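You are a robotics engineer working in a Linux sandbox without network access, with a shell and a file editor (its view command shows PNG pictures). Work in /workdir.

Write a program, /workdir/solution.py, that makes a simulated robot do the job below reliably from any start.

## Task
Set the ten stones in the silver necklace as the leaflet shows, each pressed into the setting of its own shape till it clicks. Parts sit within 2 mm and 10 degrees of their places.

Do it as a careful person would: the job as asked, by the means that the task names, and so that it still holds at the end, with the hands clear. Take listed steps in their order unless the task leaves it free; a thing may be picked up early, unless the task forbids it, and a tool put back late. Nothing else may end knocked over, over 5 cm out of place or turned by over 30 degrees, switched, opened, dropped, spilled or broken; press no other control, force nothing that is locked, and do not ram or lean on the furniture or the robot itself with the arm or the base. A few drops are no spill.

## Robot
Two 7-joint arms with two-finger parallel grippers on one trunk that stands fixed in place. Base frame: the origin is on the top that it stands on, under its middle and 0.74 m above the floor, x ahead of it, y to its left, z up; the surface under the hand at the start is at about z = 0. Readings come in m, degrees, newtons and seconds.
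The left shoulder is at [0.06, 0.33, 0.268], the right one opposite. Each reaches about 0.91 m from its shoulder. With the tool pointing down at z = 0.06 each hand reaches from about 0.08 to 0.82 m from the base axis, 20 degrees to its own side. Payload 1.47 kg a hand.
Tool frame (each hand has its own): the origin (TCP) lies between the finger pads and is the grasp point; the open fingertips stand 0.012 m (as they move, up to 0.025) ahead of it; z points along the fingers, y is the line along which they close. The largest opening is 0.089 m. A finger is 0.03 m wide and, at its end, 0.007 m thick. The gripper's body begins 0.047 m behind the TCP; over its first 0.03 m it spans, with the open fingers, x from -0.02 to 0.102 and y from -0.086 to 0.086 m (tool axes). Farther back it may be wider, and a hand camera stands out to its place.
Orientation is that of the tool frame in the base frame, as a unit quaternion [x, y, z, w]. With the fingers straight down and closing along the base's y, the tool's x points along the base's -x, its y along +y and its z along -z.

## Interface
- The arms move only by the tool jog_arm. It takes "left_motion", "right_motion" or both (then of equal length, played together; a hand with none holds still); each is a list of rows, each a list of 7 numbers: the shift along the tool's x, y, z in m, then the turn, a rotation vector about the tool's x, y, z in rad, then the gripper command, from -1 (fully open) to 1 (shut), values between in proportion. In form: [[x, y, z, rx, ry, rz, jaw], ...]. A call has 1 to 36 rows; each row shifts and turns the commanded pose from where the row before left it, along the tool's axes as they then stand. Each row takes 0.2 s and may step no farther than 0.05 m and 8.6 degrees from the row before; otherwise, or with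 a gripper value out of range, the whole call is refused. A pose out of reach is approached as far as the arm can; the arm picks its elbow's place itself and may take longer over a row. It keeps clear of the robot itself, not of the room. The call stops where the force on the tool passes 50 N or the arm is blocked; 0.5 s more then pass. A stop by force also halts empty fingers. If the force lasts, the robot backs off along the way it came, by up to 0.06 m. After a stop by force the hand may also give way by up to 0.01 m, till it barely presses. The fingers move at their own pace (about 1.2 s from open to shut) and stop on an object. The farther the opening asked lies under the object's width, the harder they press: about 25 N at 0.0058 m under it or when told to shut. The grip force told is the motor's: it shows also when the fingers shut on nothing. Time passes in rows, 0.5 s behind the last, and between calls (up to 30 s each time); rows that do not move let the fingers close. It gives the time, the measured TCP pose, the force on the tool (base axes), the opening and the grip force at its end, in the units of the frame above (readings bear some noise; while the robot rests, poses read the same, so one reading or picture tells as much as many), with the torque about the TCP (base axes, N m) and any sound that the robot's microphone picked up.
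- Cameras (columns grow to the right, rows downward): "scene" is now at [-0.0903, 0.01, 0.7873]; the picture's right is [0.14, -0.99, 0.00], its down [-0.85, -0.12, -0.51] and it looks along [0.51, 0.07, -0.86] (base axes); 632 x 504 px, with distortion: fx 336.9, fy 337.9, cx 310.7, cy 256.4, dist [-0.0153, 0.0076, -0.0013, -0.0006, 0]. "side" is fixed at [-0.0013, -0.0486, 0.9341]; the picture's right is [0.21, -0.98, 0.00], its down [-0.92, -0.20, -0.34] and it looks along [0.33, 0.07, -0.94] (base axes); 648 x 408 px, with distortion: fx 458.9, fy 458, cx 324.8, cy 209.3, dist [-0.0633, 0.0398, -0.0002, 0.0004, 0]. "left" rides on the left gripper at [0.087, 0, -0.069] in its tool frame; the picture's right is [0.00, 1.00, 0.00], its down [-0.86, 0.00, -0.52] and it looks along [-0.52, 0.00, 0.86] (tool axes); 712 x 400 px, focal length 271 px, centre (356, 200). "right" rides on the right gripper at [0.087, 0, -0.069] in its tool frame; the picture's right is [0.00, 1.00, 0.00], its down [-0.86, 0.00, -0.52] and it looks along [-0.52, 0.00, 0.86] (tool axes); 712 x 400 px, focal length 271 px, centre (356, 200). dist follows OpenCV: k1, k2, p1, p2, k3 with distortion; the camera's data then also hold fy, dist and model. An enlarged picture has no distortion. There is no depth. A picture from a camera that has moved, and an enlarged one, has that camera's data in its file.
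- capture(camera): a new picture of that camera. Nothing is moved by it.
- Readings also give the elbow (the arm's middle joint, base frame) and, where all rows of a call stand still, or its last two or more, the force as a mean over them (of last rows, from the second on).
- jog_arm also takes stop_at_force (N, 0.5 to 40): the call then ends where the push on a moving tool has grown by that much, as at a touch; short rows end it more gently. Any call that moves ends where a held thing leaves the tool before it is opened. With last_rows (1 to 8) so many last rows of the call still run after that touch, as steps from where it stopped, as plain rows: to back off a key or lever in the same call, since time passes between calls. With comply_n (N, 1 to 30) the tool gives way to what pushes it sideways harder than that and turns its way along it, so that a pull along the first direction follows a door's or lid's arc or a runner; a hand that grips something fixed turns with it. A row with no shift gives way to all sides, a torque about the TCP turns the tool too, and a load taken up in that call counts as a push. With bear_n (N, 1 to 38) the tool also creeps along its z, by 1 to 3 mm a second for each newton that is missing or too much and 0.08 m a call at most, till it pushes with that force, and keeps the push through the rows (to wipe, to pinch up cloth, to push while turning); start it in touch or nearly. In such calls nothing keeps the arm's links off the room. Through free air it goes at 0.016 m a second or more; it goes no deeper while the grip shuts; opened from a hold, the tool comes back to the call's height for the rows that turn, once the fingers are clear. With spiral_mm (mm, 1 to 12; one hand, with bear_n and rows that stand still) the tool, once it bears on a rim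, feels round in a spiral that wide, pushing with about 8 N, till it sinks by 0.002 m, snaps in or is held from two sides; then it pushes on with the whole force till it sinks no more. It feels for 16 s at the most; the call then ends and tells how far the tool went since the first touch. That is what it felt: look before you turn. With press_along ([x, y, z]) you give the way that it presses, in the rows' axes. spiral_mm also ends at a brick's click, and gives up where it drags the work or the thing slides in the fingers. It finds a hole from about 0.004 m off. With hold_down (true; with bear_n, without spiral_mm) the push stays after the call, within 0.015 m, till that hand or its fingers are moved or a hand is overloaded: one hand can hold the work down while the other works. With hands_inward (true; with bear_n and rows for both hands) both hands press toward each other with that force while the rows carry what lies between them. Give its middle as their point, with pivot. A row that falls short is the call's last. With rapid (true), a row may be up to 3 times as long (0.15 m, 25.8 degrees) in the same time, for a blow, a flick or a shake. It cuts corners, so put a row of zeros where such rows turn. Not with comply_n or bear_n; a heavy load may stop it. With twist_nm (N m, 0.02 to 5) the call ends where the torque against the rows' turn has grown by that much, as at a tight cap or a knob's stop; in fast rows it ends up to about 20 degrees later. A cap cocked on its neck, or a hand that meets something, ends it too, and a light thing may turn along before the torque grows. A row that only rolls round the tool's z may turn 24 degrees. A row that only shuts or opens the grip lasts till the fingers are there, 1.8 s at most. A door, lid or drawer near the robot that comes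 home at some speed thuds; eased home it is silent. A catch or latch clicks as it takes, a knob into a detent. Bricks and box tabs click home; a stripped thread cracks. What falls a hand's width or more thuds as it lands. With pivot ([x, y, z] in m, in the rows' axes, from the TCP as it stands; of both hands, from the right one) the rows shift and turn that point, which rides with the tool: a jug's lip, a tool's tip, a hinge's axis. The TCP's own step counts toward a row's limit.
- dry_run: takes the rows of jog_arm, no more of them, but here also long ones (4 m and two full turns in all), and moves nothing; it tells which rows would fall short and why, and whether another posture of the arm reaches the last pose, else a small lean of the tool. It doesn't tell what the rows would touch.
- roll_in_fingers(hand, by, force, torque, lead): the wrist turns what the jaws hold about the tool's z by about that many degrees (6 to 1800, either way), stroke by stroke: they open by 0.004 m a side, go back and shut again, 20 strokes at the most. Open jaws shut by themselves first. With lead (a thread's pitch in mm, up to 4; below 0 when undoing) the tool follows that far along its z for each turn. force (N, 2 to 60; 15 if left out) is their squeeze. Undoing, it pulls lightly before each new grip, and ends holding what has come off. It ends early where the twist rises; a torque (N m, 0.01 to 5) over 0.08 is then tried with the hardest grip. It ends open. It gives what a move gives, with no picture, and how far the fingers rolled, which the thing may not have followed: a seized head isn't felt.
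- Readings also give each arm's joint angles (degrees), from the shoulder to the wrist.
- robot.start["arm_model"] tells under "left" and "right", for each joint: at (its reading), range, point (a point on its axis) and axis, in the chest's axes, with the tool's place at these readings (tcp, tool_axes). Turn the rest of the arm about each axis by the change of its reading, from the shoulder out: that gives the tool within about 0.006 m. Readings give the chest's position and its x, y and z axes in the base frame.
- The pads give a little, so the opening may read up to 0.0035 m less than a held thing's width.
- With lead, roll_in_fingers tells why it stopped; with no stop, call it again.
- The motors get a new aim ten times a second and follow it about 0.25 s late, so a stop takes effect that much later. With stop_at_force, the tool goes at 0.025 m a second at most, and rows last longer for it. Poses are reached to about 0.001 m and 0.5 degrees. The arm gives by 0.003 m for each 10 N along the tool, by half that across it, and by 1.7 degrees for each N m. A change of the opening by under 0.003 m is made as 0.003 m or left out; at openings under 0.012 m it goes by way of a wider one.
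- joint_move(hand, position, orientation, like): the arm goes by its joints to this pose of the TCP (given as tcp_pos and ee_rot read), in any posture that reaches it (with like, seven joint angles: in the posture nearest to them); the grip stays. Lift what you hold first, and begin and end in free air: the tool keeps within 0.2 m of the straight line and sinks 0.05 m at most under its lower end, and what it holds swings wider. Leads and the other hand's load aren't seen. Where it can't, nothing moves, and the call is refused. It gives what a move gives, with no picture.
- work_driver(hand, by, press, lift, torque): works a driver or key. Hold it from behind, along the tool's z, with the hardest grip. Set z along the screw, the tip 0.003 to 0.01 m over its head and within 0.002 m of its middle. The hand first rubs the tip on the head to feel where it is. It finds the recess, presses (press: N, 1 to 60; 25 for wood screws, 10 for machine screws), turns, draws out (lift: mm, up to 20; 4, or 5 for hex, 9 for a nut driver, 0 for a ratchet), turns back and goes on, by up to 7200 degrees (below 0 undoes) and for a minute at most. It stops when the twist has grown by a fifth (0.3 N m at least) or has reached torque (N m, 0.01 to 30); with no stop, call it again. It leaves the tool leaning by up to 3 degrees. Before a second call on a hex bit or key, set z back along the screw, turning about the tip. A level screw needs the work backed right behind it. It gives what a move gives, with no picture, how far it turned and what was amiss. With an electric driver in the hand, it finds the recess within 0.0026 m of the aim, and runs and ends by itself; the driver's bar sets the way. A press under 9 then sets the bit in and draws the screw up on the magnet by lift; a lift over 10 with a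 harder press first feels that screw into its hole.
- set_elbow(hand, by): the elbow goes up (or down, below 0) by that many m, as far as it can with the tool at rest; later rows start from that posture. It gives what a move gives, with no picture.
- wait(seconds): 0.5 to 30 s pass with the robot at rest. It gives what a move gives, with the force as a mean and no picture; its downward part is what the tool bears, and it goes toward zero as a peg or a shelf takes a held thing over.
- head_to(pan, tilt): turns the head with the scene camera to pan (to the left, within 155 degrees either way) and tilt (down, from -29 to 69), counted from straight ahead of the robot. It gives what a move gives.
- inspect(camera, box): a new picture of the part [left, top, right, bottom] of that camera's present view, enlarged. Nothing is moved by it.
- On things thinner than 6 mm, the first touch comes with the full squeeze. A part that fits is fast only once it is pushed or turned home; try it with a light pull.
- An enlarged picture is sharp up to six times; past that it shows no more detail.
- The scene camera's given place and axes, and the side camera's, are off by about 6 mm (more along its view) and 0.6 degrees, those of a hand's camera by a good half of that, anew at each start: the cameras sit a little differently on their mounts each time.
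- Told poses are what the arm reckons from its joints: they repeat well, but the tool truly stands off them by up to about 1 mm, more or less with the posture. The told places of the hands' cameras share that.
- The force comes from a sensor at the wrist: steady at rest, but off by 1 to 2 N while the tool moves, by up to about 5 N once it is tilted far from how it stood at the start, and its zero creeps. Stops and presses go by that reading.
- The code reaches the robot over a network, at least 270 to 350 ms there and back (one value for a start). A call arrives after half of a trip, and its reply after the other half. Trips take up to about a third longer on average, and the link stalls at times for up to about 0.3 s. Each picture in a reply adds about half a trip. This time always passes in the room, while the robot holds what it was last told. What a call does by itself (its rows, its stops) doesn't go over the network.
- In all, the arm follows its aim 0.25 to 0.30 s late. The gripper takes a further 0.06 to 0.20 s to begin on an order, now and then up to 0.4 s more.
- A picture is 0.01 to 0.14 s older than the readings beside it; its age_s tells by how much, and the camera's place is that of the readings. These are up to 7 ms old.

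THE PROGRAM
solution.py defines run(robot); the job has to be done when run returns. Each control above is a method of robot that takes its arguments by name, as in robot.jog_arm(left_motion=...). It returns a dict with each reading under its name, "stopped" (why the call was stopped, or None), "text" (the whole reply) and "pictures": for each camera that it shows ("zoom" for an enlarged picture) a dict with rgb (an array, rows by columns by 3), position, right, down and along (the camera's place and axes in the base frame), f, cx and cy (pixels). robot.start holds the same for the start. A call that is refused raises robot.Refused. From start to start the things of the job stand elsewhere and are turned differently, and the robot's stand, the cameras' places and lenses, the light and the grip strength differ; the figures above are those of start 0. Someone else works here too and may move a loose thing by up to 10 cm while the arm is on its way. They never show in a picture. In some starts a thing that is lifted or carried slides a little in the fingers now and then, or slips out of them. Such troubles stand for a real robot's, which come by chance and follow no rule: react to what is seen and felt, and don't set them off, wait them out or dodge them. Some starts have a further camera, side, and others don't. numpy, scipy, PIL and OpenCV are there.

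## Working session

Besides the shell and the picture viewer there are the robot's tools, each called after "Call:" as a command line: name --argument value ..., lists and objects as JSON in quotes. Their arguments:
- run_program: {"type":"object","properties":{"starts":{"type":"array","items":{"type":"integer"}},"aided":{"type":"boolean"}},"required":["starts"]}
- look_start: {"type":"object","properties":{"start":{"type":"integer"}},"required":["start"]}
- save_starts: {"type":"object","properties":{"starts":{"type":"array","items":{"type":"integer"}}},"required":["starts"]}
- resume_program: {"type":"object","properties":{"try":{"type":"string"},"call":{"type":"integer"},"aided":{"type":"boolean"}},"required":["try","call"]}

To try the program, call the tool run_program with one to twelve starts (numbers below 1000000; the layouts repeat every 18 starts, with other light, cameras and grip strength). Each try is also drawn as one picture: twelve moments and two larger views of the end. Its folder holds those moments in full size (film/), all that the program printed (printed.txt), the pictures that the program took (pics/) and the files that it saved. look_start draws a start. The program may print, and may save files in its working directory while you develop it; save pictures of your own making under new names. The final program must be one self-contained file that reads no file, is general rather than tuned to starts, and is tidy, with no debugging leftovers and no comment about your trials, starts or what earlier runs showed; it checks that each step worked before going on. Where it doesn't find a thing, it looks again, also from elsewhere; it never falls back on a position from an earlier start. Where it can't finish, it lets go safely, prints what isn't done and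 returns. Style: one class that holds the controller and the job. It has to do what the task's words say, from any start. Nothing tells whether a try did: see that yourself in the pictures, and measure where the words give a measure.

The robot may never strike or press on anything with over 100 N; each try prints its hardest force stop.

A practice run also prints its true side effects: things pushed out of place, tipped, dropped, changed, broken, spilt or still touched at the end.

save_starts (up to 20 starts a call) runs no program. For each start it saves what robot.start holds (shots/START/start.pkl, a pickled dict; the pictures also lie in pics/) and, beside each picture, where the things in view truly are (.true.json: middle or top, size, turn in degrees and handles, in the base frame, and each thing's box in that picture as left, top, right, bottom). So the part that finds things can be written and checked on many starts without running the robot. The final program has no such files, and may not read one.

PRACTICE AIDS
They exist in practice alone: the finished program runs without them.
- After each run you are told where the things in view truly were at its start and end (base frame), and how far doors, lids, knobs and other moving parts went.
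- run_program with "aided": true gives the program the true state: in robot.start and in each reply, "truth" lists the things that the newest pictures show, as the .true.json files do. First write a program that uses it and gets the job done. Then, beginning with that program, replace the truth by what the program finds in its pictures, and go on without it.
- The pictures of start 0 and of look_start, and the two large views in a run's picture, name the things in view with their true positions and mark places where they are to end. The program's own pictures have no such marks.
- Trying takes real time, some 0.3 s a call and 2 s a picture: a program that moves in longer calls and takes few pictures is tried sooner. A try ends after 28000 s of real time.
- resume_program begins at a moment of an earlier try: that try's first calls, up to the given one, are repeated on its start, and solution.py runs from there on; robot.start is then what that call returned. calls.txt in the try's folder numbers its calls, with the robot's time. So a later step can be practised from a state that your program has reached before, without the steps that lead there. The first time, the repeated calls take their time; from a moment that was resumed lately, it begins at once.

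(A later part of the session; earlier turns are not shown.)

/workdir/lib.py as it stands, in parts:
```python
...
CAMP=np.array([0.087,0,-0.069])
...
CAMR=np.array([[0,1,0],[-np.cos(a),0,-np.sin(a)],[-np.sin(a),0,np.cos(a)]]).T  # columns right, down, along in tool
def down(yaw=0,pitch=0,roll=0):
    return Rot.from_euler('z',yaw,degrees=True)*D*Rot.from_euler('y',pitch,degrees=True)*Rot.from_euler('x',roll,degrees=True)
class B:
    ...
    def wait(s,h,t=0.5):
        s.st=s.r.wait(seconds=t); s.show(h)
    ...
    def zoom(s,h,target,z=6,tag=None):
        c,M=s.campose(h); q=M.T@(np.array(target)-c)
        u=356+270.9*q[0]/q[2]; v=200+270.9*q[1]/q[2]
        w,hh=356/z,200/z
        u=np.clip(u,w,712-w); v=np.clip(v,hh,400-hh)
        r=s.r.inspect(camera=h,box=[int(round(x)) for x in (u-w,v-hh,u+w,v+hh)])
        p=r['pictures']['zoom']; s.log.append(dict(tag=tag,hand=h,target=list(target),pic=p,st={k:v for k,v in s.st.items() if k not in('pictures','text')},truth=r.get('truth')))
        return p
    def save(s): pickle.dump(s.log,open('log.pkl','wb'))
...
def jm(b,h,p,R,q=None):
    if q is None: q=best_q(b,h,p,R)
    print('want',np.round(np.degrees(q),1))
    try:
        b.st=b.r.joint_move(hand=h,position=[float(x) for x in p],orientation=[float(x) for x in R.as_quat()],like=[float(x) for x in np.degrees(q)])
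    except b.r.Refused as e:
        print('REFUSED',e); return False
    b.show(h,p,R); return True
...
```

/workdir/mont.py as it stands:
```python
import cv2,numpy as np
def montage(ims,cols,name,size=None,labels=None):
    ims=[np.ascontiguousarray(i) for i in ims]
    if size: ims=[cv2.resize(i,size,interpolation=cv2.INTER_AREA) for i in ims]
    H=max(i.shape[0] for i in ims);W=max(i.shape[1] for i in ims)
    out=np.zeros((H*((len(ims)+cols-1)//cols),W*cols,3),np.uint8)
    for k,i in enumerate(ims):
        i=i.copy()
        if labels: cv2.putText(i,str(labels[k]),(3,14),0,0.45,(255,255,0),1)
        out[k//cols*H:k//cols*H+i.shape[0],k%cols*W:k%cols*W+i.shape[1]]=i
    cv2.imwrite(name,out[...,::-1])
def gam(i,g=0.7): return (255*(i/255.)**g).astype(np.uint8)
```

View /workdir/v/a.png

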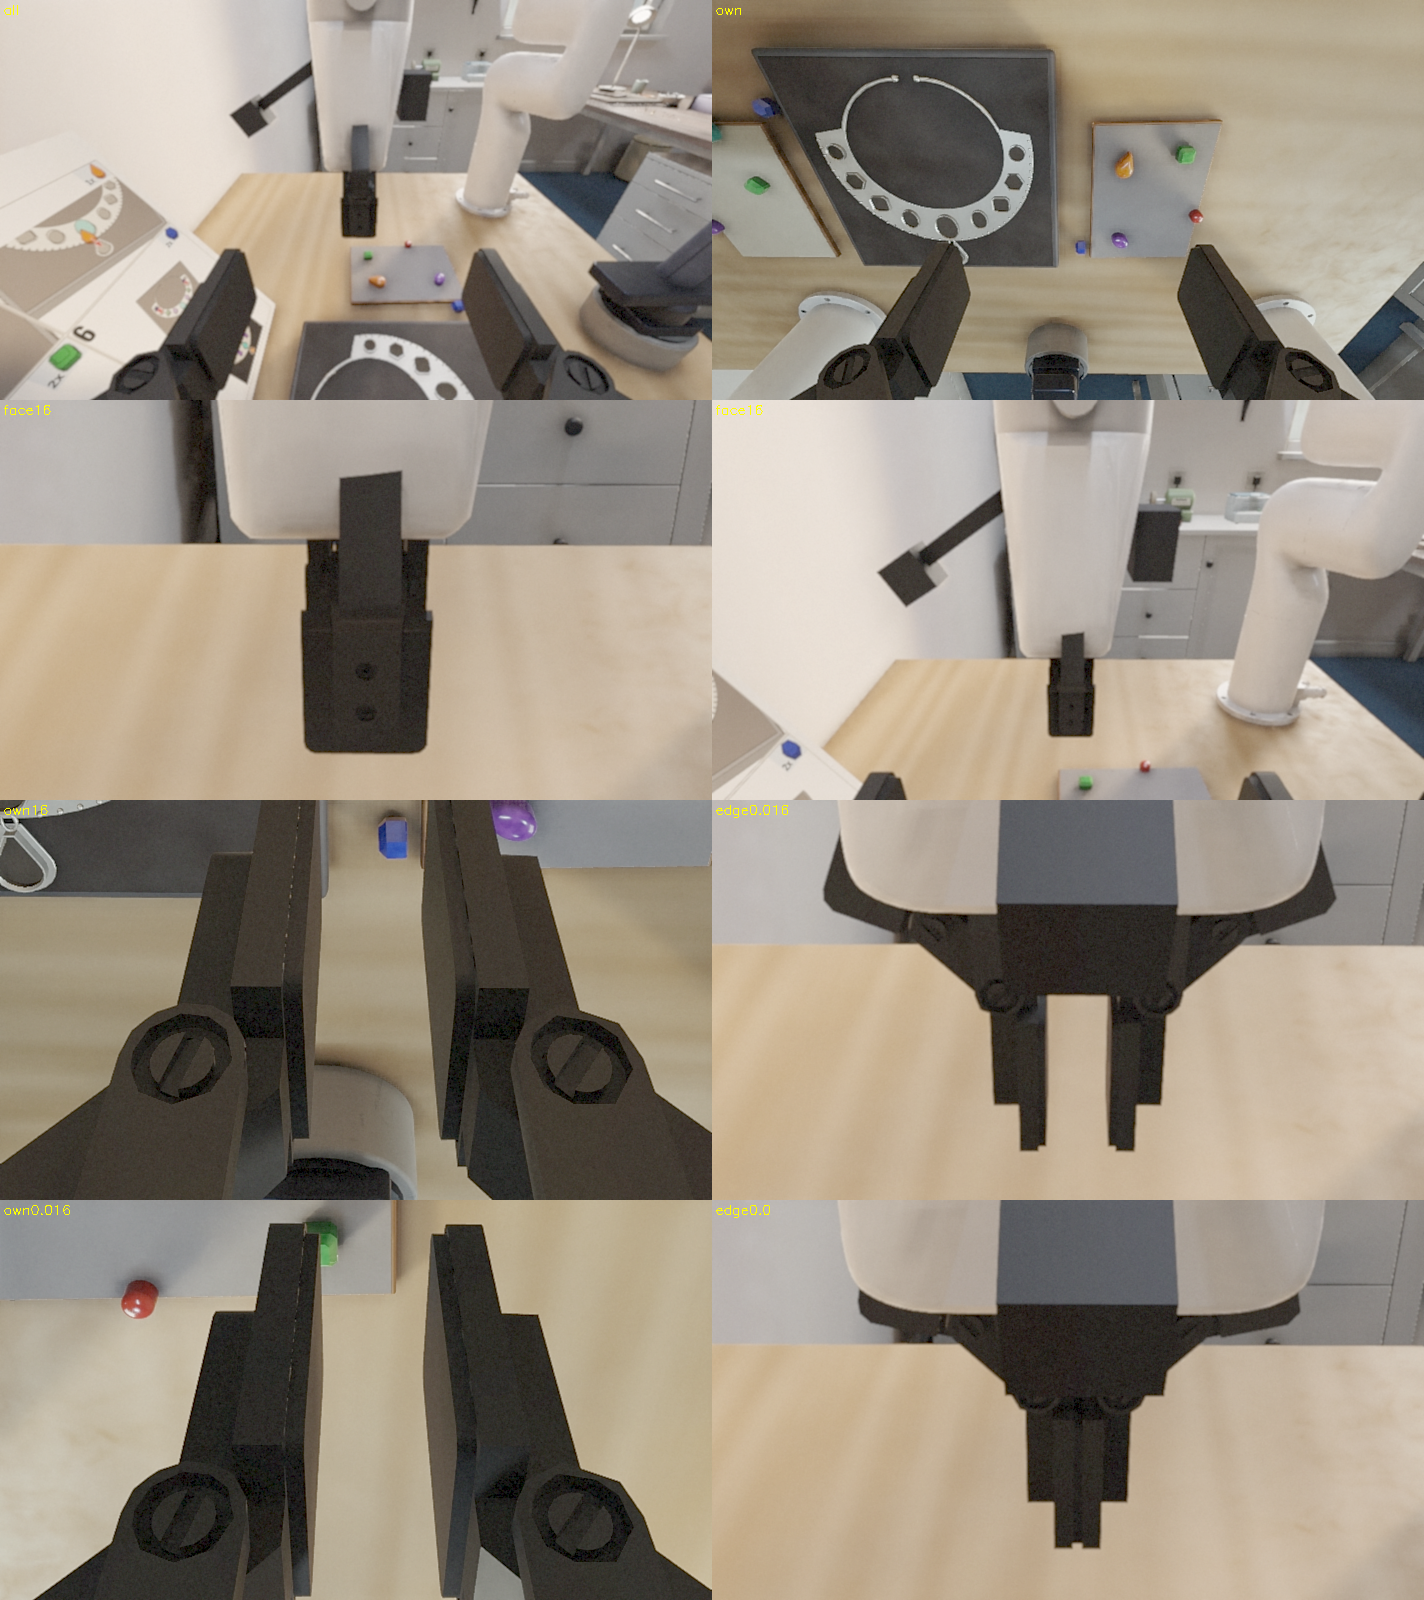

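View /workdir/v/b.png

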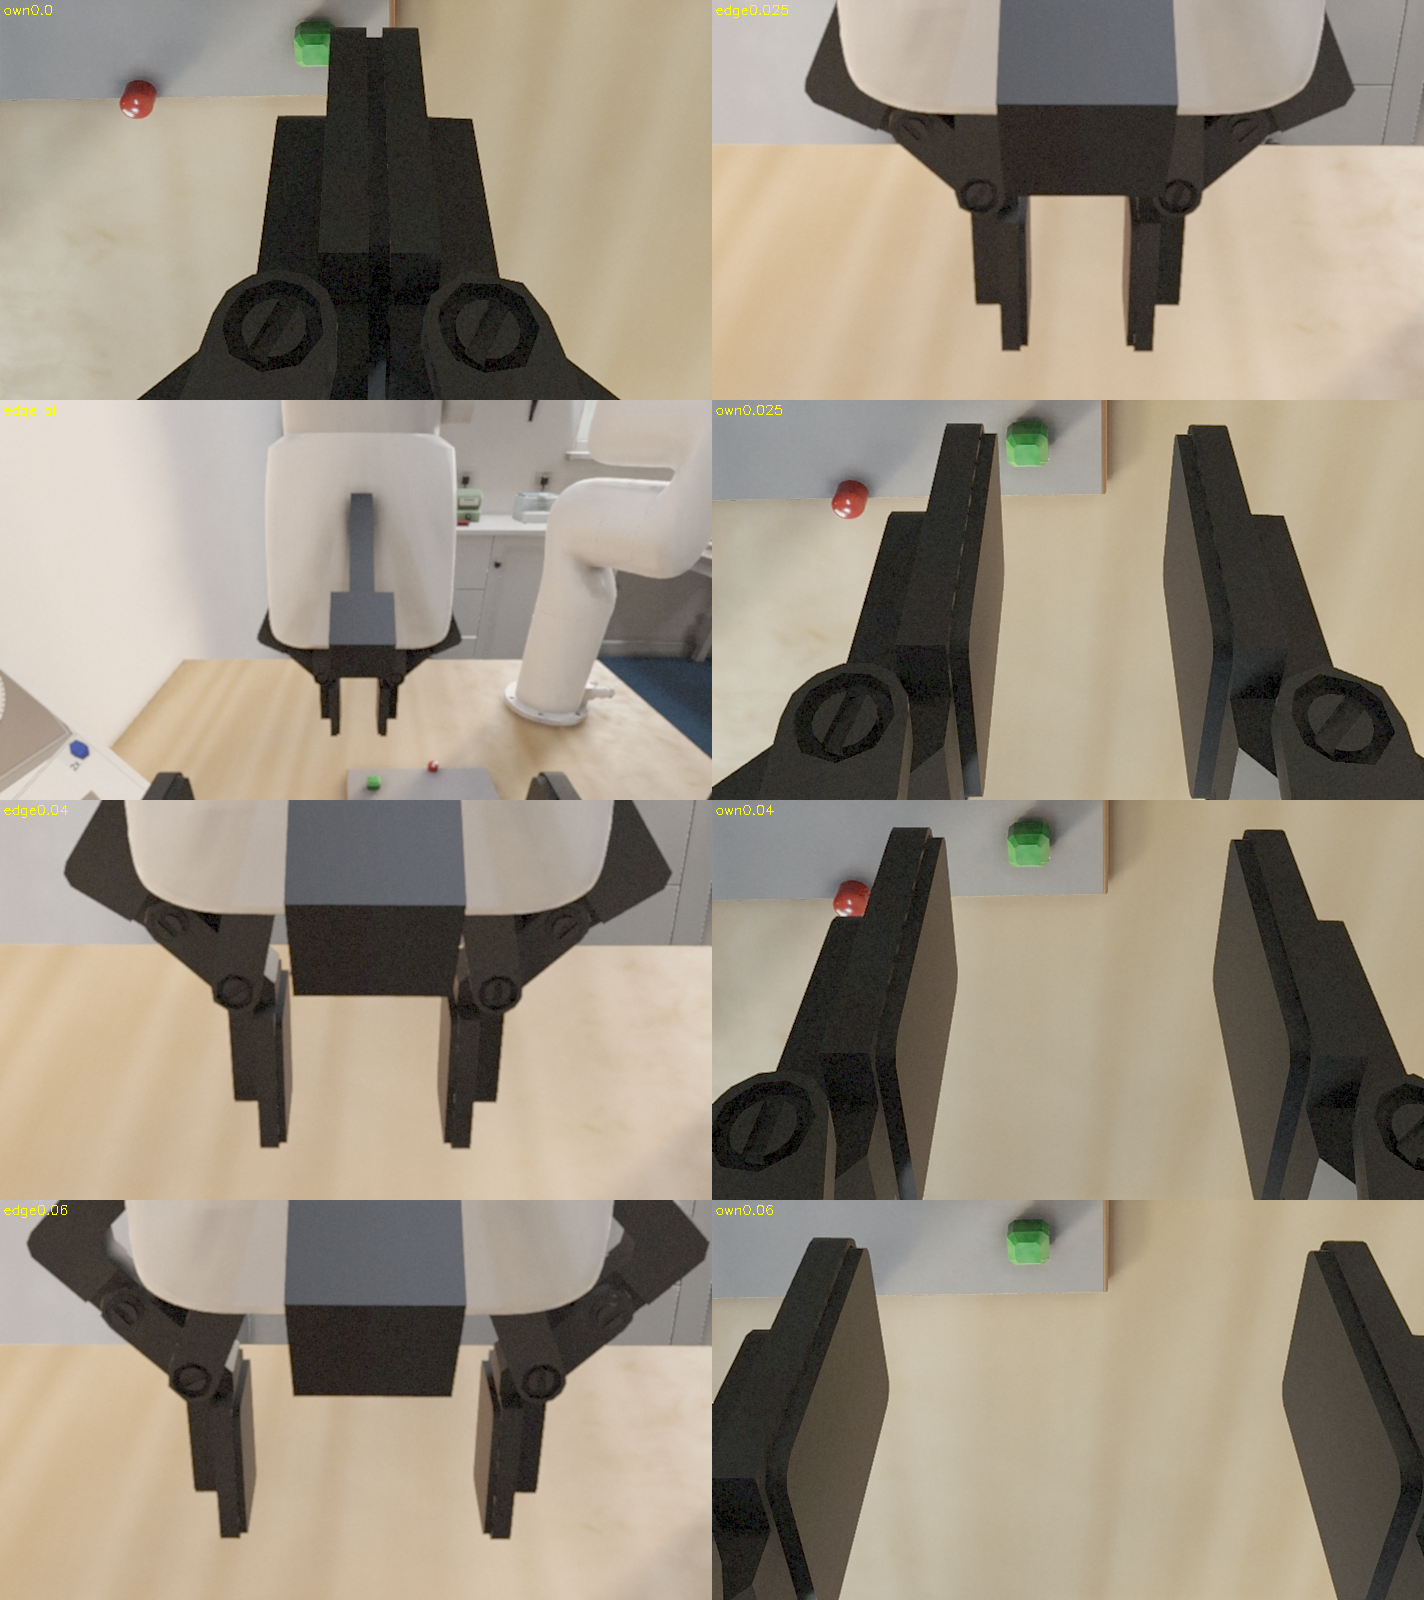

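```bash
cd /workdir && cat > solution.py <<'EOF'
import sys; sys.path.insert(0,'/workdir')
from lib import *
def aimj(b,h,target,R,dist):
    al=R.apply(CAMR[:,2]); c=np.array(target)-dist*al
    ok=jm(b,h,c-R.apply(CAMP),R); b.wait(h); return ok
def run(robot):
    b=B(robot); h='right'
    N=np.array([0.36,0.02,0.022])
    jm(b,'left',[0.33,0.40,0.3],down(180))
    aimj(b,h,N+[-0.03,0,0],down(0,31),0.30)
    b.zoom(h,N+[-0.03,0,0],2,'top')
    for d in ([-0.09,0,0],[-0.05,0.05,0],[-0.05,-0.05,0],[0,0.08,0],[0,-0.08,0]):
        aimj(b,h,N+d,down(0,31),0.19)
        b.zoom(h,N+d,4,'top')
    for yaw in (90,180,270):
        aimj(b,h,N+[-0.04,0,0],down(yaw,0),0.22)
        b.zoom(h,N+[-0.04,0,0],1.6,'obl')
        b.zoom(h,N+[-0.07,0,0],5,'obl')
    jm(b,h,N+[-0.05,0,0.05],down(180))
    b.zoom(h,N+[-0.07,0,0],5,'close')
    b.zoom(h,N+[-0.04,0.06,0],6,'close')
    b.zoom(h,N+[-0.0,-0.08,0],6,'close')
    b.zoom(h,N+[-0.0,0,0],1,'close')
    b.save()
EOF
```

```text
(no output)
```

Call:
run_program --starts '[0]' --aided true

```text
start 0: the program ran to its end; ended at 53 s after 36 calls; force stops 0; side effects: none; picture: runs/007_start0/film.png
truly, at the start (base frame, m): large oval turquoise middle [0.246, 0.187, 0.015], turned -120.0 degrees; amber drop middle [0.381, -0.13, 0.006], turned 93.0 degrees; oval amethyst middle [0.341, -0.226, 0.014], turned -103.0 degrees; oval amethyst middle [0.233, 0.319, 0.006], turned 96.0 degrees; square jade middle [0.321, 0.169, 0.006], turned -42.0 degrees; square jade middle [0.386, -0.235, 0.014], turned -90.0 degrees; six-sided lapis middle [0.301, -0.235, 0.014], turned 82.0 degrees; six-sided lapis middle [0.323, 0.304, 0.014], turned 78.0 degrees; round carnelian middle [0.428, 0.266, 0.006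], turned -73.0 degrees; round carnelian middle [0.431, -0.164, 0.007], turned -79.0 degrees; necklace leaflet middle [0.619, -0.001, 0.133], turned -91.0 degrees; grey stone pad middle [0.33, -0.205, 0.004], turned -90.0 degrees; silver necklace middle [0.36, 0.02, 0.013], turned -90.0 degrees; cream stone pad middle [0.33, 0.245, 0.004], turned -90.0 degrees
truly, at the end (base frame, m): large oval turquoise middle [0.246, 0.187, 0.015], turned -120.0 degrees; amber drop middle [0.381, -0.13, 0.006], turned 93.0 degrees; oval amethyst middle [0.341, -0.226, 0.014], turned -103.0 degrees; oval amethyst middle [0.233, 0.319, 0.006], turned 96.0 degrees; square jade middle [0.321, 0.169, 0.006], turned -42.0 degrees; square jade middle [0.386, -0.235, 0.014], turned -90.0 degrees; six-sided lapis middle [0.301, -0.235, 0.014], turned 82.0 degrees; six-sided lapis middle [0.323, 0.304, 0.014], turned 78.0 degrees; round carnelian middle [0.428, 0.266, 0.006], turned -73.0 degrees; round carnelian middle [0.431, -0.164, 0.007], turned -79.0 degrees; silver necklace middle [0.36, 0.02, 0.013], turned -90.0 degrees; grey stone pad middle [0.33, -0.205, 0.004], turned -90.0 degrees; cream stone pad middle [0.33, 0.245, 0.004], turned -90.0 degrees; necklace leaflet middle [0.619, -0.001, 0.133], turned -91.0 degrees
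 0.0] T=[0.02, -0.03, -0.02] w=0.0888 gf=0.1 J=[-12.7, 28.7, 54.4, 115.3, -2.5, 70.8, -135.8] stop=None []
t=19.3 right [ 0.3487 -0.0297  0.108 ]  F=[-0.3, 0.1, 0.1] T=[0.0, -0.06, -0.01] w=0.0888 gf=0.0 J=[-12.7, 28.7, 54.4, 115.3, -2.5, 70.8, -135.8] stop=None []
want [  16.9   46.5   37.8   80.6   -3.2   81.  -128.9]
t=21.8 right [0.3996 0.1012 0.1084] err [0.8 1.2 0.4] [0.   0.21 0.  ] F=[-0.2, -0.1, -0.3] T=[0.01, -0.03, -0.02] w=0.0888 gf=0.0 J=[16.6, 47.3, 38.6, 79.8, -3.8, 81.5, -128.5] stop=None []
t=23.3 right [0.3992 0.1004 0.1078]  F=[-0.4, 0.0, 0.0] T=[0.01, -0.06, -0.02] w=0.0888 gf=0.0 J=[16.4, 47.0, 38.6, 80.3, -3.9, 81.1, -128.4] stop=None []
want [ -15.9   34.3   53.8  108.3   -8.4   75.9 -137.2]
t=25.6 right [ 0.3989 -0.0598  0.1076] err [ 0.1  0.2 -0.4] [ 0.08  0.1  -0.14] F=[-0.2, -0.3, 0.0] T=[0.03, -0.03, -0.03] w=0.0888 gf=0.0 J=[-15.9, 34.4, 53.7, 108.2, -8.3, 75.9, -137.2] stop=None []
t=27.0 right [ 0.399  -0.0592  0.1079]  F=[-0.4, -0.1, -0.1] T=[0.01, -0.04, -0.02] w=0.0888 gf=0.0 J=[-15.6, 34.5, 53.6, 108.0, -8.4, 76.1, -137.1] stop=None []
want [-33.  -24.3  81.1 134.7  30.4  53.5 118. ]
t=33.7 right [ 0.3204 -0.0057  0.1416] err [0.4 0.9 0.2] [ 0.16 -0.    0.16] F=[0.1, -0.1, 0.2] T=[0.02, 0.01, 0.0] w=0.0888 gf=0.1 J=[-33.3, -24.6, 81.3, 134.6, 30.9, 53.5, 117.6] stop=None []
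t=35.1 right [ 0.3204 -0.0055  0.1416]  F=[0.0, 0.0, 0.1] T=[0.01, 0.0, 0.0] w=0.0888 gf=0.1 J=[-33.3, -24.5, 81.3, 134.5, 30.9, 53.5, 117.5] stop=None []
want [  0.8   5.   50.4 128.4  -5.1  48.6  54.6]
t=39.4 right [0.3467 0.0197 0.1411] err [ 0.1 -0.3 -0.3] [-0. -0.  0.] F=[0.1, 0.0, 0.3] T=[0.0, 0.02, 0.0] w=0.0888 gf=0.0 J=[0.0, 5.1, 51.2, 128.4, -5.2, 48.5, 54.6] stop=None []
t=40.7 right [0.3466 0.0198 0.1412]  F=[0.1, 0.2, 0.2] T=[-0.03, 0.01, 0.0] w=0.0888 gf=0.1 J=[0.0, 5.1, 51.2, 128.4, -5.2, 48.5, 54.6] stop=None []
want [ 13.3   5.5  42.6 127.3  -5.   48.8 -30.9]
t=44.6 right [0.3199 0.046  0.1418] err [-0.1 -0.6  0.4] [-0.   -0.    0.32] F=[-0.2, 0.2, 0.1] T=[-0.02, -0.03, 0.0] w=0.0888 gf=0.0 J=[12.4, 5.4, 43.5, 127.4, -5.0, 48.8, -31.2] stop=None []
t=46.0 right [0.3199 0.0466 0.1418]  F=[-0.2, 0.0, 0.1] T=[-0.01, -0.03, -0.01] w=0.0888 gf=0.1 J=[12.5, 5.6, 43.5, 127.2, -5.2, 48.8, -30.9] stop=None []
want [ 29.4   8.4  24.9 136.5  -6.   35.9  58.9]
t=50.1 right [0.3102 0.0196 0.0715] err [ 0.2 -0.4 -0.5] [-0.11  0.23  0.11] F=[0.0, 0.0, 0.4] T=[0.01, -0.01, 0.0] w=0.0888 gf=0.1 J=[26.2, 8.8, 27.9, 136.4, -6.8, 36.1, 59.2] stop=None []
```

```bash
cd /workdir && R=$(ls -d runs/* | tail -1); cut -c1-300 $R/printed.txt | grep -v 'want' | head -40; python3 -c "
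from mont import *
import pickle
L=pickle.load(open('$R/log.pkl','rb'))
ims=[gam(l['pic']['rgb'],0.7) for l in L]
montage(ims[:8],2,'v/a.png',labels=[l['tag'] for l in L]); montage(ims[8:],2,'v/b.png',labels=[l['tag'] for l in L[8:]])
"
```

```text
t=3.8 left [0.3301 0.3999 0.2998] err [ 0.1 -0.1 -0.2] [-0.   -0.11 -0.11] F=[-0.1, 0.1, -0.1] T=[-0.01, -0.02, 0.0] w=0.0888 gf=0.2 J=[-14.6, -40.0, 0.0, 139.4, 0.1, 80.5, -14.7] stop=None []
t=6.7 right [0.3687 0.0205 0.2179] err [ 0.1  0.5 -0.1] [0.03 0.1  0.11] F=[-0.7, 0.3, 0.0] T=[0.0, -0.06, -0.02] w=0.0888 gf=0.1 J=[9.3, 22.4, 35.3, 95.0, 8.7, 89.0, -136.8] stop=None []
t=8.0 right [0.3692 0.02   0.2177]  F=[-0.4, -0.1, -0.1] T=[0.02, -0.05, -0.03] w=0.0888 gf=0.0 J=[9.3, 22.4, 35.2, 95.0, 8.9, 89.0, -136.9] stop=None []
t=10.3 right [0.3085 0.0204 0.1081] err [-0.3  0.4  0.1] [-0.11  0.1   0.03] F=[-0.4, -0.2, 0.0] T=[0.03, -0.05, -0.03] w=0.0888 gf=0.1 J=[-4.8, 29.0, 54.0, 115.3, 0.1, 67.9, -130.1] stop=None []
t=11.7 right [0.3087 0.0203 0.1083]  F=[-0.1, 0.1, 0.2] T=[-0.01, -0.02, -0.01] w=0.0888 gf=0.0 J=[-4.8, 28.9, 54.0, 115.4, 0.2, 67.9, -130.2] stop=None []
t=13.7 right [0.3484 0.0704 0.1077] err [-0.4  0.4 -0.3] [-0.14  0.32 -0.08] F=[-0.4, 0.0, -0.1] T=[0.01, -0.05, -0.02] w=0.0888 gf=0.1 J=[6.9, 38.7, 46.4, 98.7, -3.2, 73.5, -127.1] stop=None []
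t=15.0 right [0.3487 0.0702 0.1079]  F=[0.0, 0.0, 0.1] T=[0.01, -0.02, -0.01] w=0.0888 gf=0.0 J=[6.8, 38.6, 46.5, 98.8, -3.2, 73.4, -127.1] stop=None []
t=17.9 right [ 0.3487 -0.0297  0.108 ] err [-0.1  0.3 -0. ] [ 0.11 -0.15 -0.03] F=[-0.2, -0.1, 0.0] T=[0.02, -0.03, -0.02] w=0.0888 gf=0.1 J=[-12.7, 28.7, 54.4, 115.3, -2.5, 70.8, -135.8] stop=None []
t=19.3 right [ 0.3487 -0.0297  0.108 ]  F=[-0.3, 0.1, 0.1] T=[0.0, -0.06, -0.01] w=0.0888 gf=0.0 J=[-12.7, 28.7, 54.4, 115.3, -2.5, 70.8, -135.8] stop=None []
t=21.8 right [0.3996 0.1012 0.1084] err [0.8 1.2 0.4] [0.   0.21 0.  ] F=[-0.2, -0.1, -0.3] T=[0.01, -0.03, -0.02] w=0.0888 gf=0.0 J=[16.6, 47.3, 38.6, 79.8, -3.8, 81.5, -128.5] stop=None []
t=23.3 right [0.3992 0.1004 0.1078]  F=[-0.4, 0.0, 0.0] T=[0.01, -0.06, -0.02] w=0.0888 gf=0.0 J=[16.4, 47.0, 38.6, 80.3, -3.9, 81.1, -128.4] stop=None []
t=25.6 right [ 0.3989 -0.0598  0.1076] err [ 0.1  0.2 -0.4] [ 0.08  0.1  -0.14] F=[-0.2, -0.3, 0.0] T=[0.03, -0.03, -0.03] w=0.0888 gf=0.0 J=[-15.9, 34.4, 53.7, 108.2, -8.3, 75.9, -137.2] stop=None []
t=27.0 right [ 0.399  -0.0592  0.1079]  F=[-0.4, -0.1, -0.1] T=[0.01, -0.04, -0.02] w=0.0888 gf=0.0 J=[-15.6, 34.5, 53.6, 108.0, -8.4, 76.1, -137.1] stop=None []
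t=33.7 right [ 0.3204 -0.0057  0.1416] err [0.4 0.9 0.2] [ 0.16 -0.    0.16] F=[0.1, -0.1, 0.2] T=[0.02, 0.01, 0.0] w=0.0888 gf=0.1 J=[-33.3, -24.6, 81.3, 134.6, 30.9, 53.5, 117.6] stop=None []
t=35.1 right [ 0.3204 -0.0055  0.1416]  F=[0.0, 0.0, 0.1] T=[0.01, 0.0, 0.0] w=0.0888 gf=0.1 J=[-33.3, -24.5, 81.3, 134.5, 30.9, 53.5, 117.5] stop=None []
t=39.4 right [0.3467 0.0197 0.1411] err [ 0.1 -0.3 -0.3] [-0. -0.  0.] F=[0.1, 0.0, 0.3] T=[0.0, 0.02, 0.0] w=0.0888 gf=0.0 J=[0.0, 5.1, 51.2, 128.4, -5.2, 48.5, 54.6] stop=None []
t=40.7 right [0.3466 0.0198 0.1412]  F=[0.1, 0.2, 0.2] T=[-0.03, 0.01, 0.0] w=0.0888 gf=0.1 J=[0.0, 5.1, 51.2, 128.4, -5.2, 48.5, 54.6] stop=None []
t=44.6 right [0.3199 0.046  0.1418] err [-0.1 -0.6  0.4] [-0.   -0.    0.32] F=[-0.2, 0.2, 0.1] T=[-0.02, -0.03, 0.0] w=0.0888 gf=0.0 J=[12.4, 5.4, 43.5, 127.4, -5.0, 48.8, -31.2] stop=None []
t=46.0 right [0.3199 0.0466 0.1418]  F=[-0.2, 0.0, 0.1] T=[-0.01, -0.03, -0.01] w=0.0888 gf=0.1 J=[12.5, 5.6, 43.5, 127.2, -5.2, 48.8, -30.9] stop=None []
t=50.1 right [0.3102 0.0196 0.0715] err [ 0.2 -0.4 -0.5] [-0.11  0.23  0.11] F=[0.0, 0.0, 0.4] T=[0.01, -0.01, 0.0] w=0.0888 gf=0.1 J=[26.2, 8.8, 27.9, 136.4, -6.8, 36.1, 59.2] stop=None []
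```

View /workdir/v/a.png

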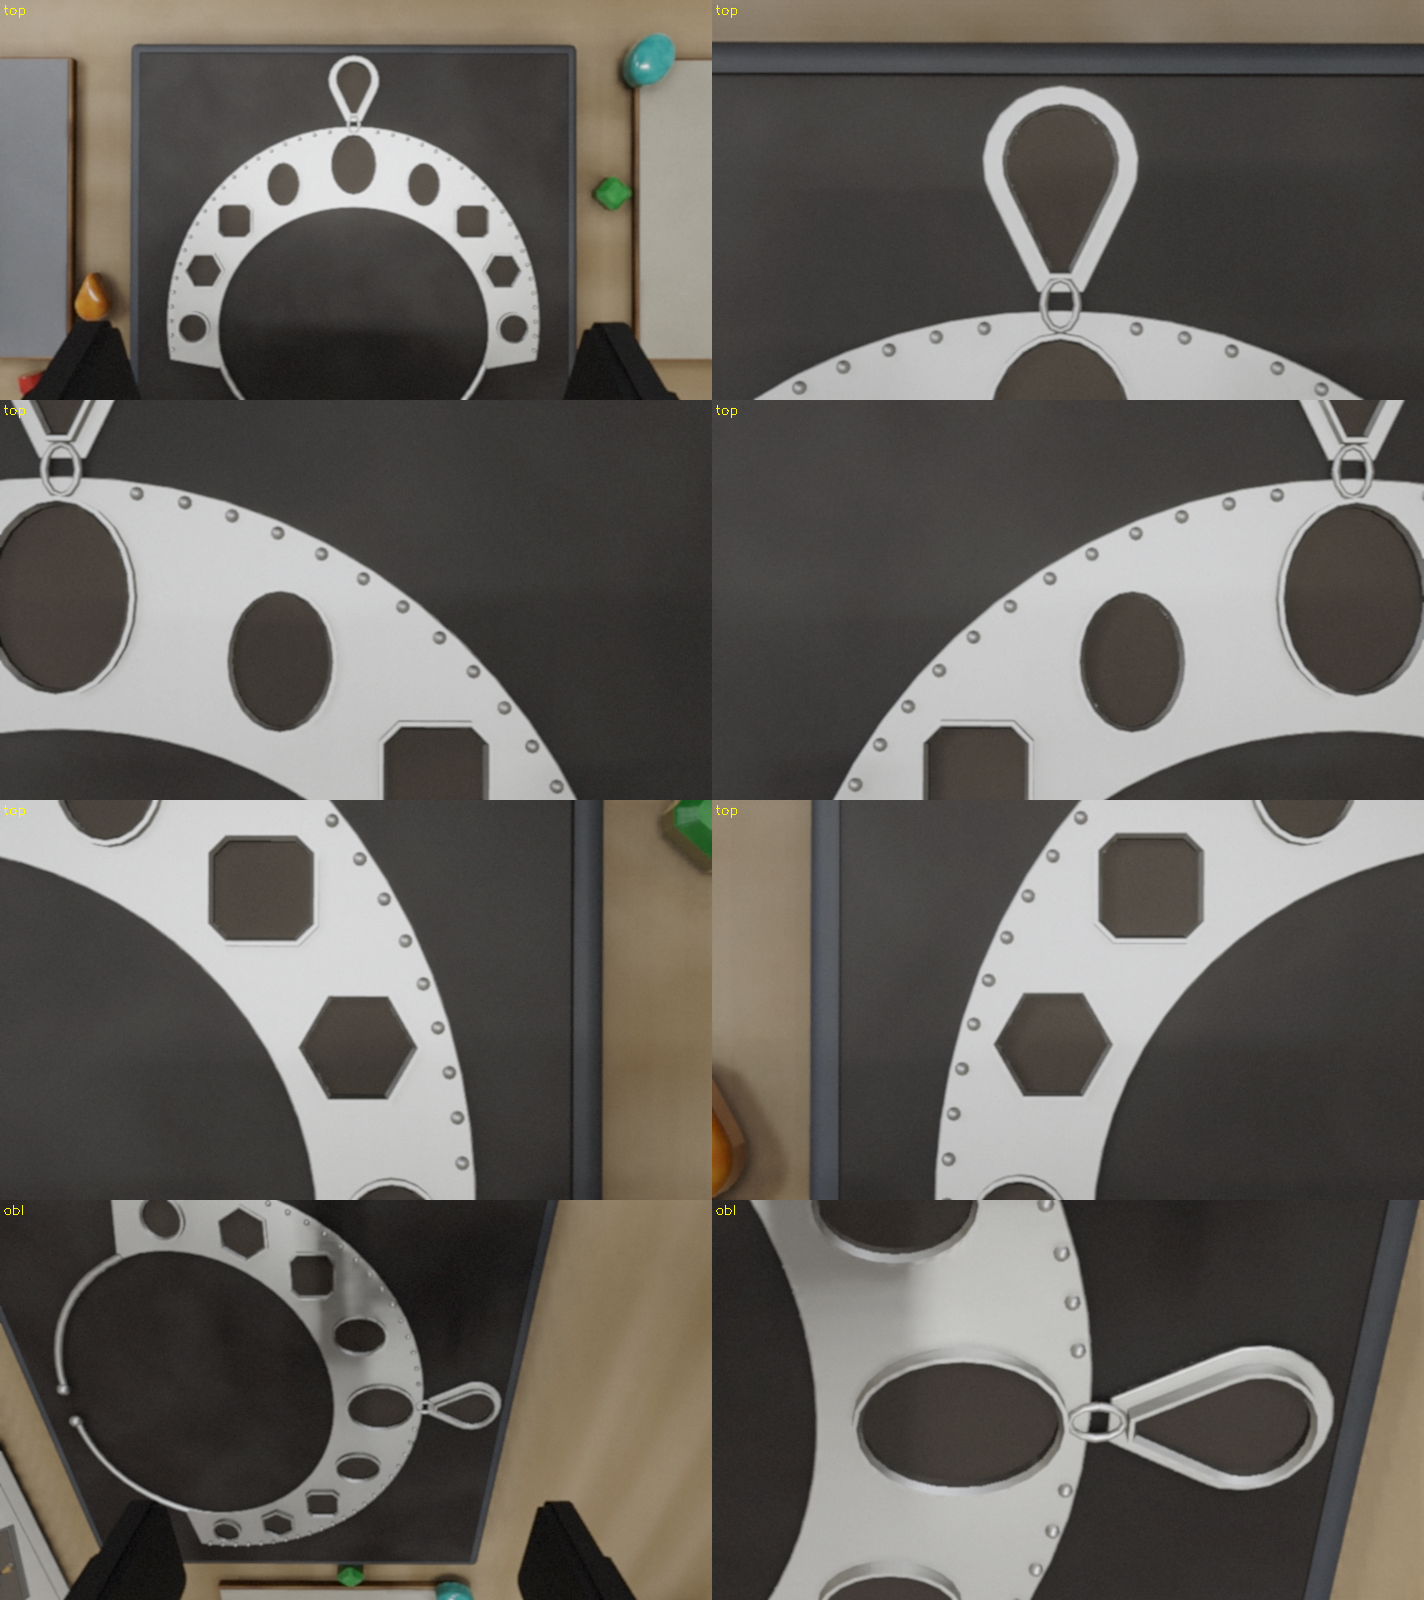

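View /workdir/v/b.png

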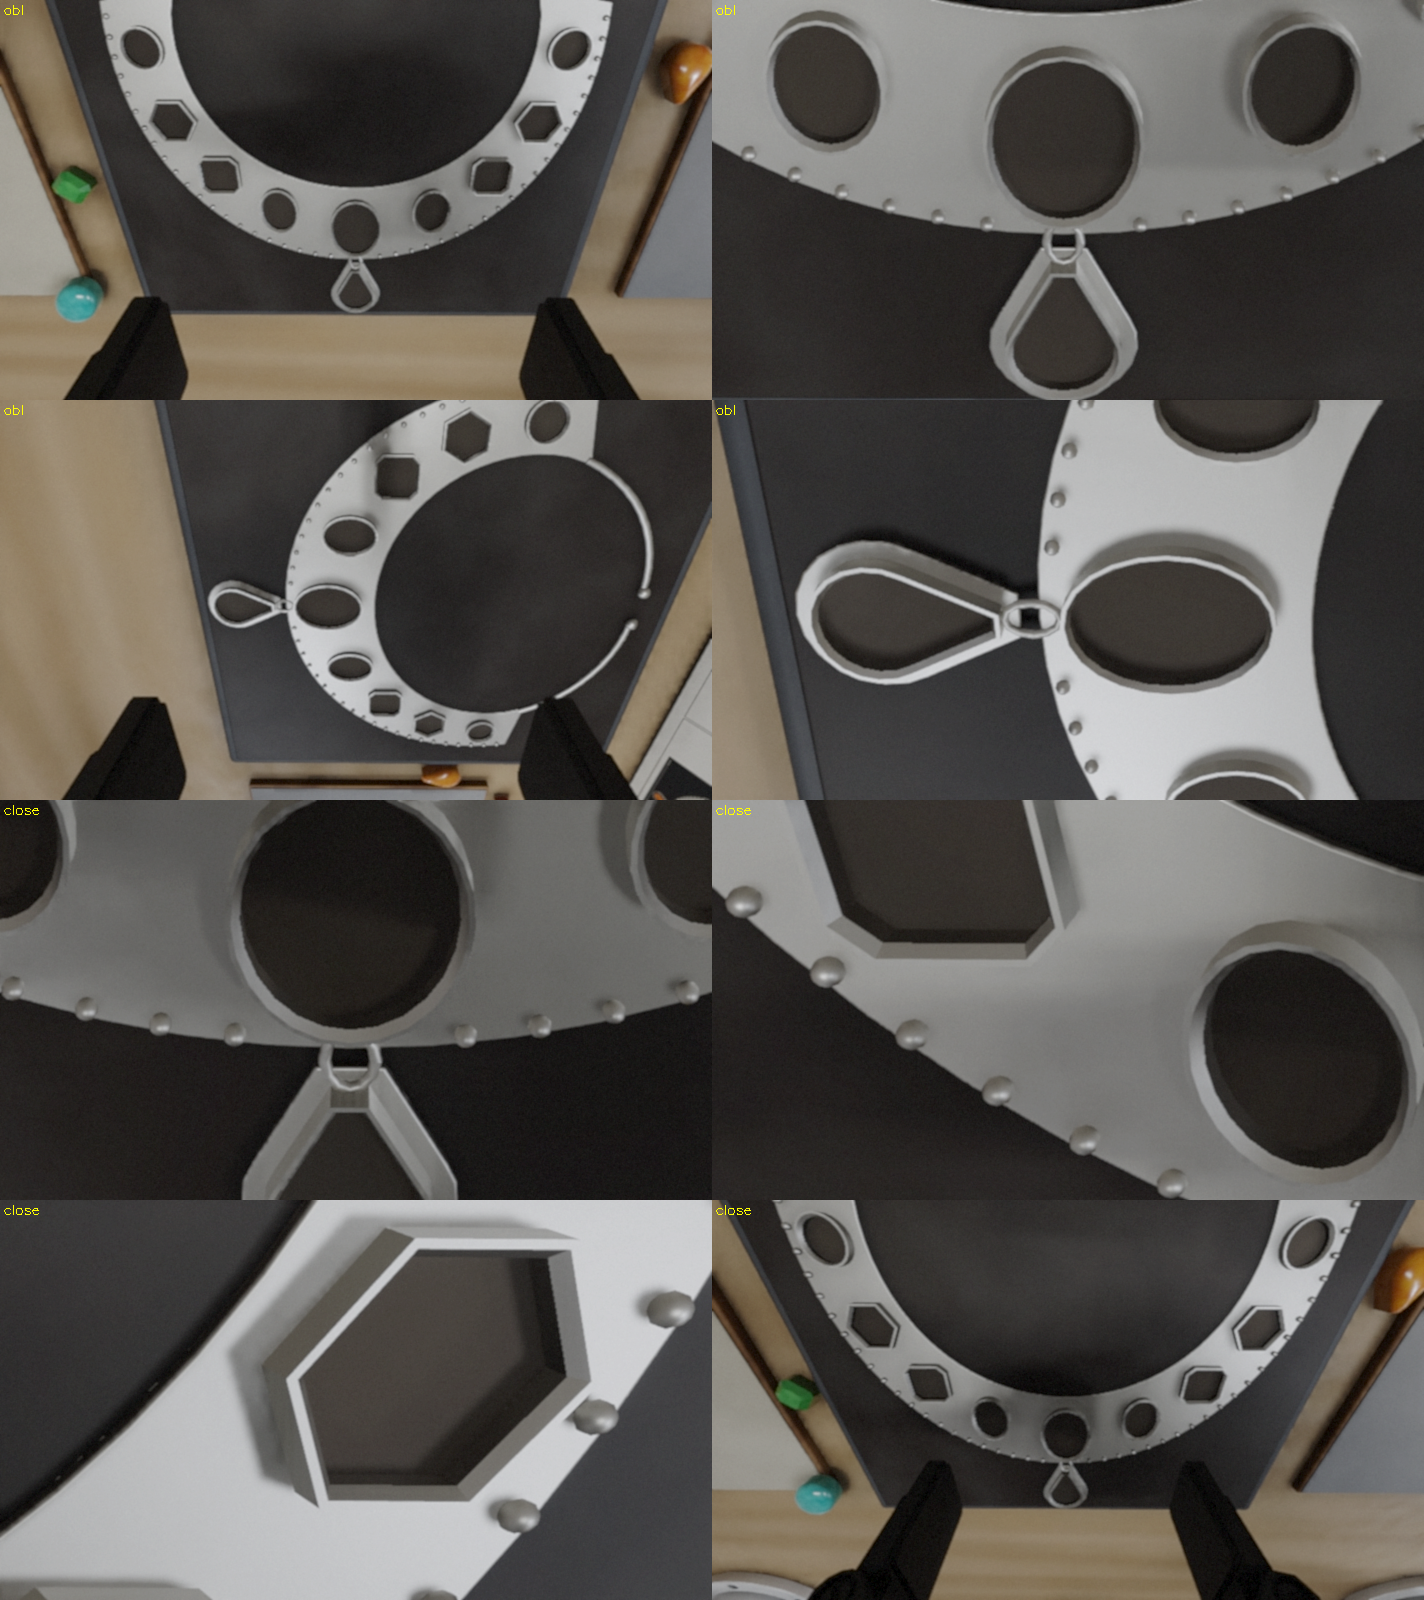

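```bash
cd /workdir && cat > fitneck.py <<'EOF'
import pickle,cv2,numpy as np
from scipy.optimize import least_squares
from scipy.ndimage import map_coordinates, gaussian_filter1d
from scipy.spatial.transform import Rotation as Rot
from mont import *
np.set_printoptions(precision=3,suppress=True,linewidth=170)
L=pickle.load(open('runs/007_start0/log.pkl','rb'))
def poly(V,k,lo=0.2):
    V=np.array(V,float);W=np.roll(V,-1,0);t=np.linspace(lo,1-lo,k)[None,:,None]
    P=(V[:,None]*(1-t)+W[:,None]*t).reshape(-1,2);T=np.repeat(W-V,k,0);return P,T/np.linalg.norm(T,axis=1)[:,None]
def ell(a,b,n=32,t0=0,t1=2*np.pi):
    t=np.linspace(t0,t1,n,endpoint=False);T=np.c_[-a*np.sin(t),b*np.cos(t)];return np.c_[a*np.cos(t),b*np.sin(t)],T/np.linalg.norm(T,axis=1)[:,None]
M0=dict(tx=-50,ta=15.8,tb=11.8,ax=-39,ay=39,aa=11.3,ab=8.3,jx=-18.4,jy=66,ja=8.3,jc=2.8,lx=9,ly=82.6,lr=9.3,cx=41,cy=88.7,cr=7.3,dx=-96,dr=9.3,dl=18.5,dw=1.5,hs=23.5,hp=21.5,ix=42,ia=68,ib=74,ox=42,oa=112,ob=102)
def model(m):
    out=[]
    def add(PT,c,z,s=1):
        P,T=PT;out.append(np.c_[P+c,np.full(len(P),z),s*T[:,1],-s*T[:,0]])
    add(ell(m['ta'],m['tb']),[m['tx'],0],m['hs'])
    for s in (1,-1):
        add(ell(m['aa'],m['ab']),[m['ax'],s*m['ay']],m['hs'])
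        a,c=m['ja'],m['jc']
        add(poly([(a,c-a),(a,a-c),(a-c,a),(c-a,a),(-a,a-c),(-a,c-a),(c-a,-a),(a-c,-a)],3,0.3),[m['jx'],s*m['jy']],m['hs'])
        t=np.radians(np.arange(30,390,60));add(poly(m['lr']*np.c_[np.cos(t),np.sin(t)],4),[m['lx'],s*m['ly']],m['hs'])
        add(ell(m['cr'],m['cr'],24),[m['cx'],s*m['cy']],m['hs'])
    add(ell(m['dr'],m['dr'],20,np.radians(75),np.radians(290)),[m['dx'],0],m['hs'])
    r=m['dr'];tip=np.array([m['dl'],m['dw']]);an=np.arctan2(tip[1],tip[0])+np.arccos(r/np.linalg.norm(tip));q=r*np.array([np.cos(an),np.sin(an)])
    P,T=poly([q*[1,-1],tip*[1,-1],tip,q],5);add((P[:15],T[:15]),[m['dx'],0],m['hs'])
    add(ell(m['ia'],m['ib'],60,np.radians(85),np.radians(275)),[m['ix'],0],m['hp'])
    add(ell(m['oa'],m['ob'],40,np.radians(85),np.radians(175)),[m['ox'],0],m['hp'],-1)
    add(ell(m['oa'],m['ob'],40,np.radians(186),np.radians(275)),[m['ox'],0],m['hp'],-1)
    return np.vstack(out)
keys=list(M0)
def proj(p,d,P):
    R=np.array([p['right'],p['down'],p['along']]);q=Rot.from_rotvec(d[3:]/100).apply((P-p['position']*1000)@R.T)+d[:3]
    return np.c_[p['cx']+p['f']*q[:,0]/q[:,2],p['cy']+p['f']*q[:,1]/q[:,2]]
x=np.r_[[M0[k] for k in keys],np.zeros(6),np.zeros(6*len(L))].astype(float);nk=len(keys)
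G=[cv2.GaussianBlur(l['pic']['rgb'].astype(np.float32).mean(2),(0,0),0.7) for l in L]
O=np.array([360,20,0.])
for rng in (4,3,2,1.2,0.7,0.6):
    M=model(dict(zip(keys,x)));obs=[]
    for i,l in enumerate(L):
        d=x[nk:nk+6]+x[nk+6+6*i:nk+12+6*i];p=l['pic']
        u=proj(p,d,M[:,:3]+O);t=proj(p,d,M[:,:3]+O+0.1*np.c_[-M[:,4],M[:,3],0*M[:,3]])-u;n2=proj(p,d,M[:,:3]+O+0.1*np.c_[M[:,3:5],0*M[:,3]])-u
        n=np.c_[t[:,1],-t[:,0]];n/=np.linalg.norm(n,axis=1)[:,None];n*=np.sign((n*n2).sum(1))[:,None]
        sc=p['f']/np.linalg.norm(p['position']*1000-O);r=max(3,rng*sc);s=np.arange(-r,r,0.25)
        q=u[:,None]+n[:,None]*s[None,:,None]-0.5
        ok=(q.min(1)>1).all(1)&(q.max(1)<[710,398]).all(1)
        pr=map_coordinates(G[i],[q[...,1],q[...,0]],order=1);g=gaussian_filter1d(pr,2,axis=1,order=1)*4
        k=g.argmax(1);ok&=(g.max(1)>6)&(k>0)&(k<len(s)-1)
        obs.append((ok,(u+n*s[k][:,None])[ok],n[ok]))
    def res(x):
        M=model(dict(zip(keys,x)));r=[]
        for i,l in enumerate(L):
            ok,e,n=obs[i];d=x[nk:nk+6]+x[nk+6+6*i:nk+12+6*i]
            r.append(((proj(l['pic'],d,M[ok,:3]+O)-e)*n).sum(1))
        return np.concatenate(r+[x[nk+6:]*np.tile([2,2,2,8,8,8],len(L)),x[nk:nk+6]*0.05])
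    r=least_squares(res,x,loss='soft_l1',f_scale=0.5,max_nfev=15);x=r.x
    print(rng,np.median(np.abs(r.fun)),len(r.fun))
print({k:round(v,2) for k,v in zip(keys,x.tolist())});print(x[nk:nk+6]);print(x[nk+6:].reshape(-1,6))
M=model(dict(zip(keys,x)));ims=[]
for i,l in enumerate(L):
    im=gam(l['pic']['rgb']).copy()
    for u in proj(l['pic'],x[nk:nk+6]+x[nk+6+6*i:nk+12+6*i],M[:,:3]+O):
        if abs(u).max()<2000: cv2.circle(im,tuple(((u-0.5)*16).astype(int).tolist()),16,(255,0,0),-1,cv2.LINE_AA,4)
    ims.append(im)
montage([ims[i] for i in (0,1,4,7,11,13,14,15)],2,'v/a.png')
EOF
time python3 fitneck.py
```

```text
4 0.977759882822766 2188
3 0.6866663681996599 2881
2 0.6377275060573462 3098
1.2 0.5778148014461874 3157
0.7 0.5641248751087706 3184
0.6 0.5398267895611806 3179
{'tx': -54.18, 'ta': 16.4, 'tb': 12.16, 'ax': -43.15, 'ay': 38.24, 'aa': 11.7, 'ab': 8.63, 'jx': -23.31, 'jy': 64.9, 'ja': 8.95, 'jc': 3.03, 'lx': 3.88, 'ly': 81.65, 'lr': 9.95, 'cx': 35.16, 'cy': 87.39, 'cr': 7.68, 'dx': -100.78, 'dr': 9.54, 'dl': 18.91, 'dw': 1.75, 'hs': 23.44, 'hp': 20.43, 'ix': 36.0, 'ia': 67.21, 'ib': 74.16, 'ox': 31.3, 'oa': 106.45, 'ob': 101.93}
[-0.621  3.399 -2.383 -0.061 -0.057  0.524]
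[[ 0.068  0.295 -0.08  -0.03   0.045  0.053]
 [ 0.117 -0.014 -3.11   0.006  0.013  0.131]
 [ 0.003 -0.03   0.305  0.004 -0.02   0.079]
 [-0.004  0.079  0.119 -0.009  0.013  0.049]
 [-0.621 -0.117  0.845  0.026 -0.031  0.005]
 [ 0.057 -0.551  0.683  0.056 -0.003  0.183]
 [-0.01   0.236 -0.287 -0.047 -0.01  -0.009]
 [-0.087 -0.072 -0.461 -0.076 -0.027 -0.409]
 [-0.012  0.317 -0.044  0.023  0.03  -0.001]
 [ 0.146  0.398  0.759  0.069  0.021 -0.166]
 [-0.233  0.251 -0.464 -0.085  0.056 -0.085]
 [ 0.06   0.478 -0.369  0.027 -0.019 -0.178]
 [ 0.282 -2.994 -0.072 -1.643 -0.049  0.463]
 [-1.4   -9.597  1.653  0.05  -0.007  0.01 ]
 [ 2.954 -0.946  0.605 -0.005 -0.009 -2.097]
 [-0.103 -0.056 -0.45   0.036  0.006 -0.019]]
real	0m17.391s
user	0m24.172s
sys	0m0.433s
```

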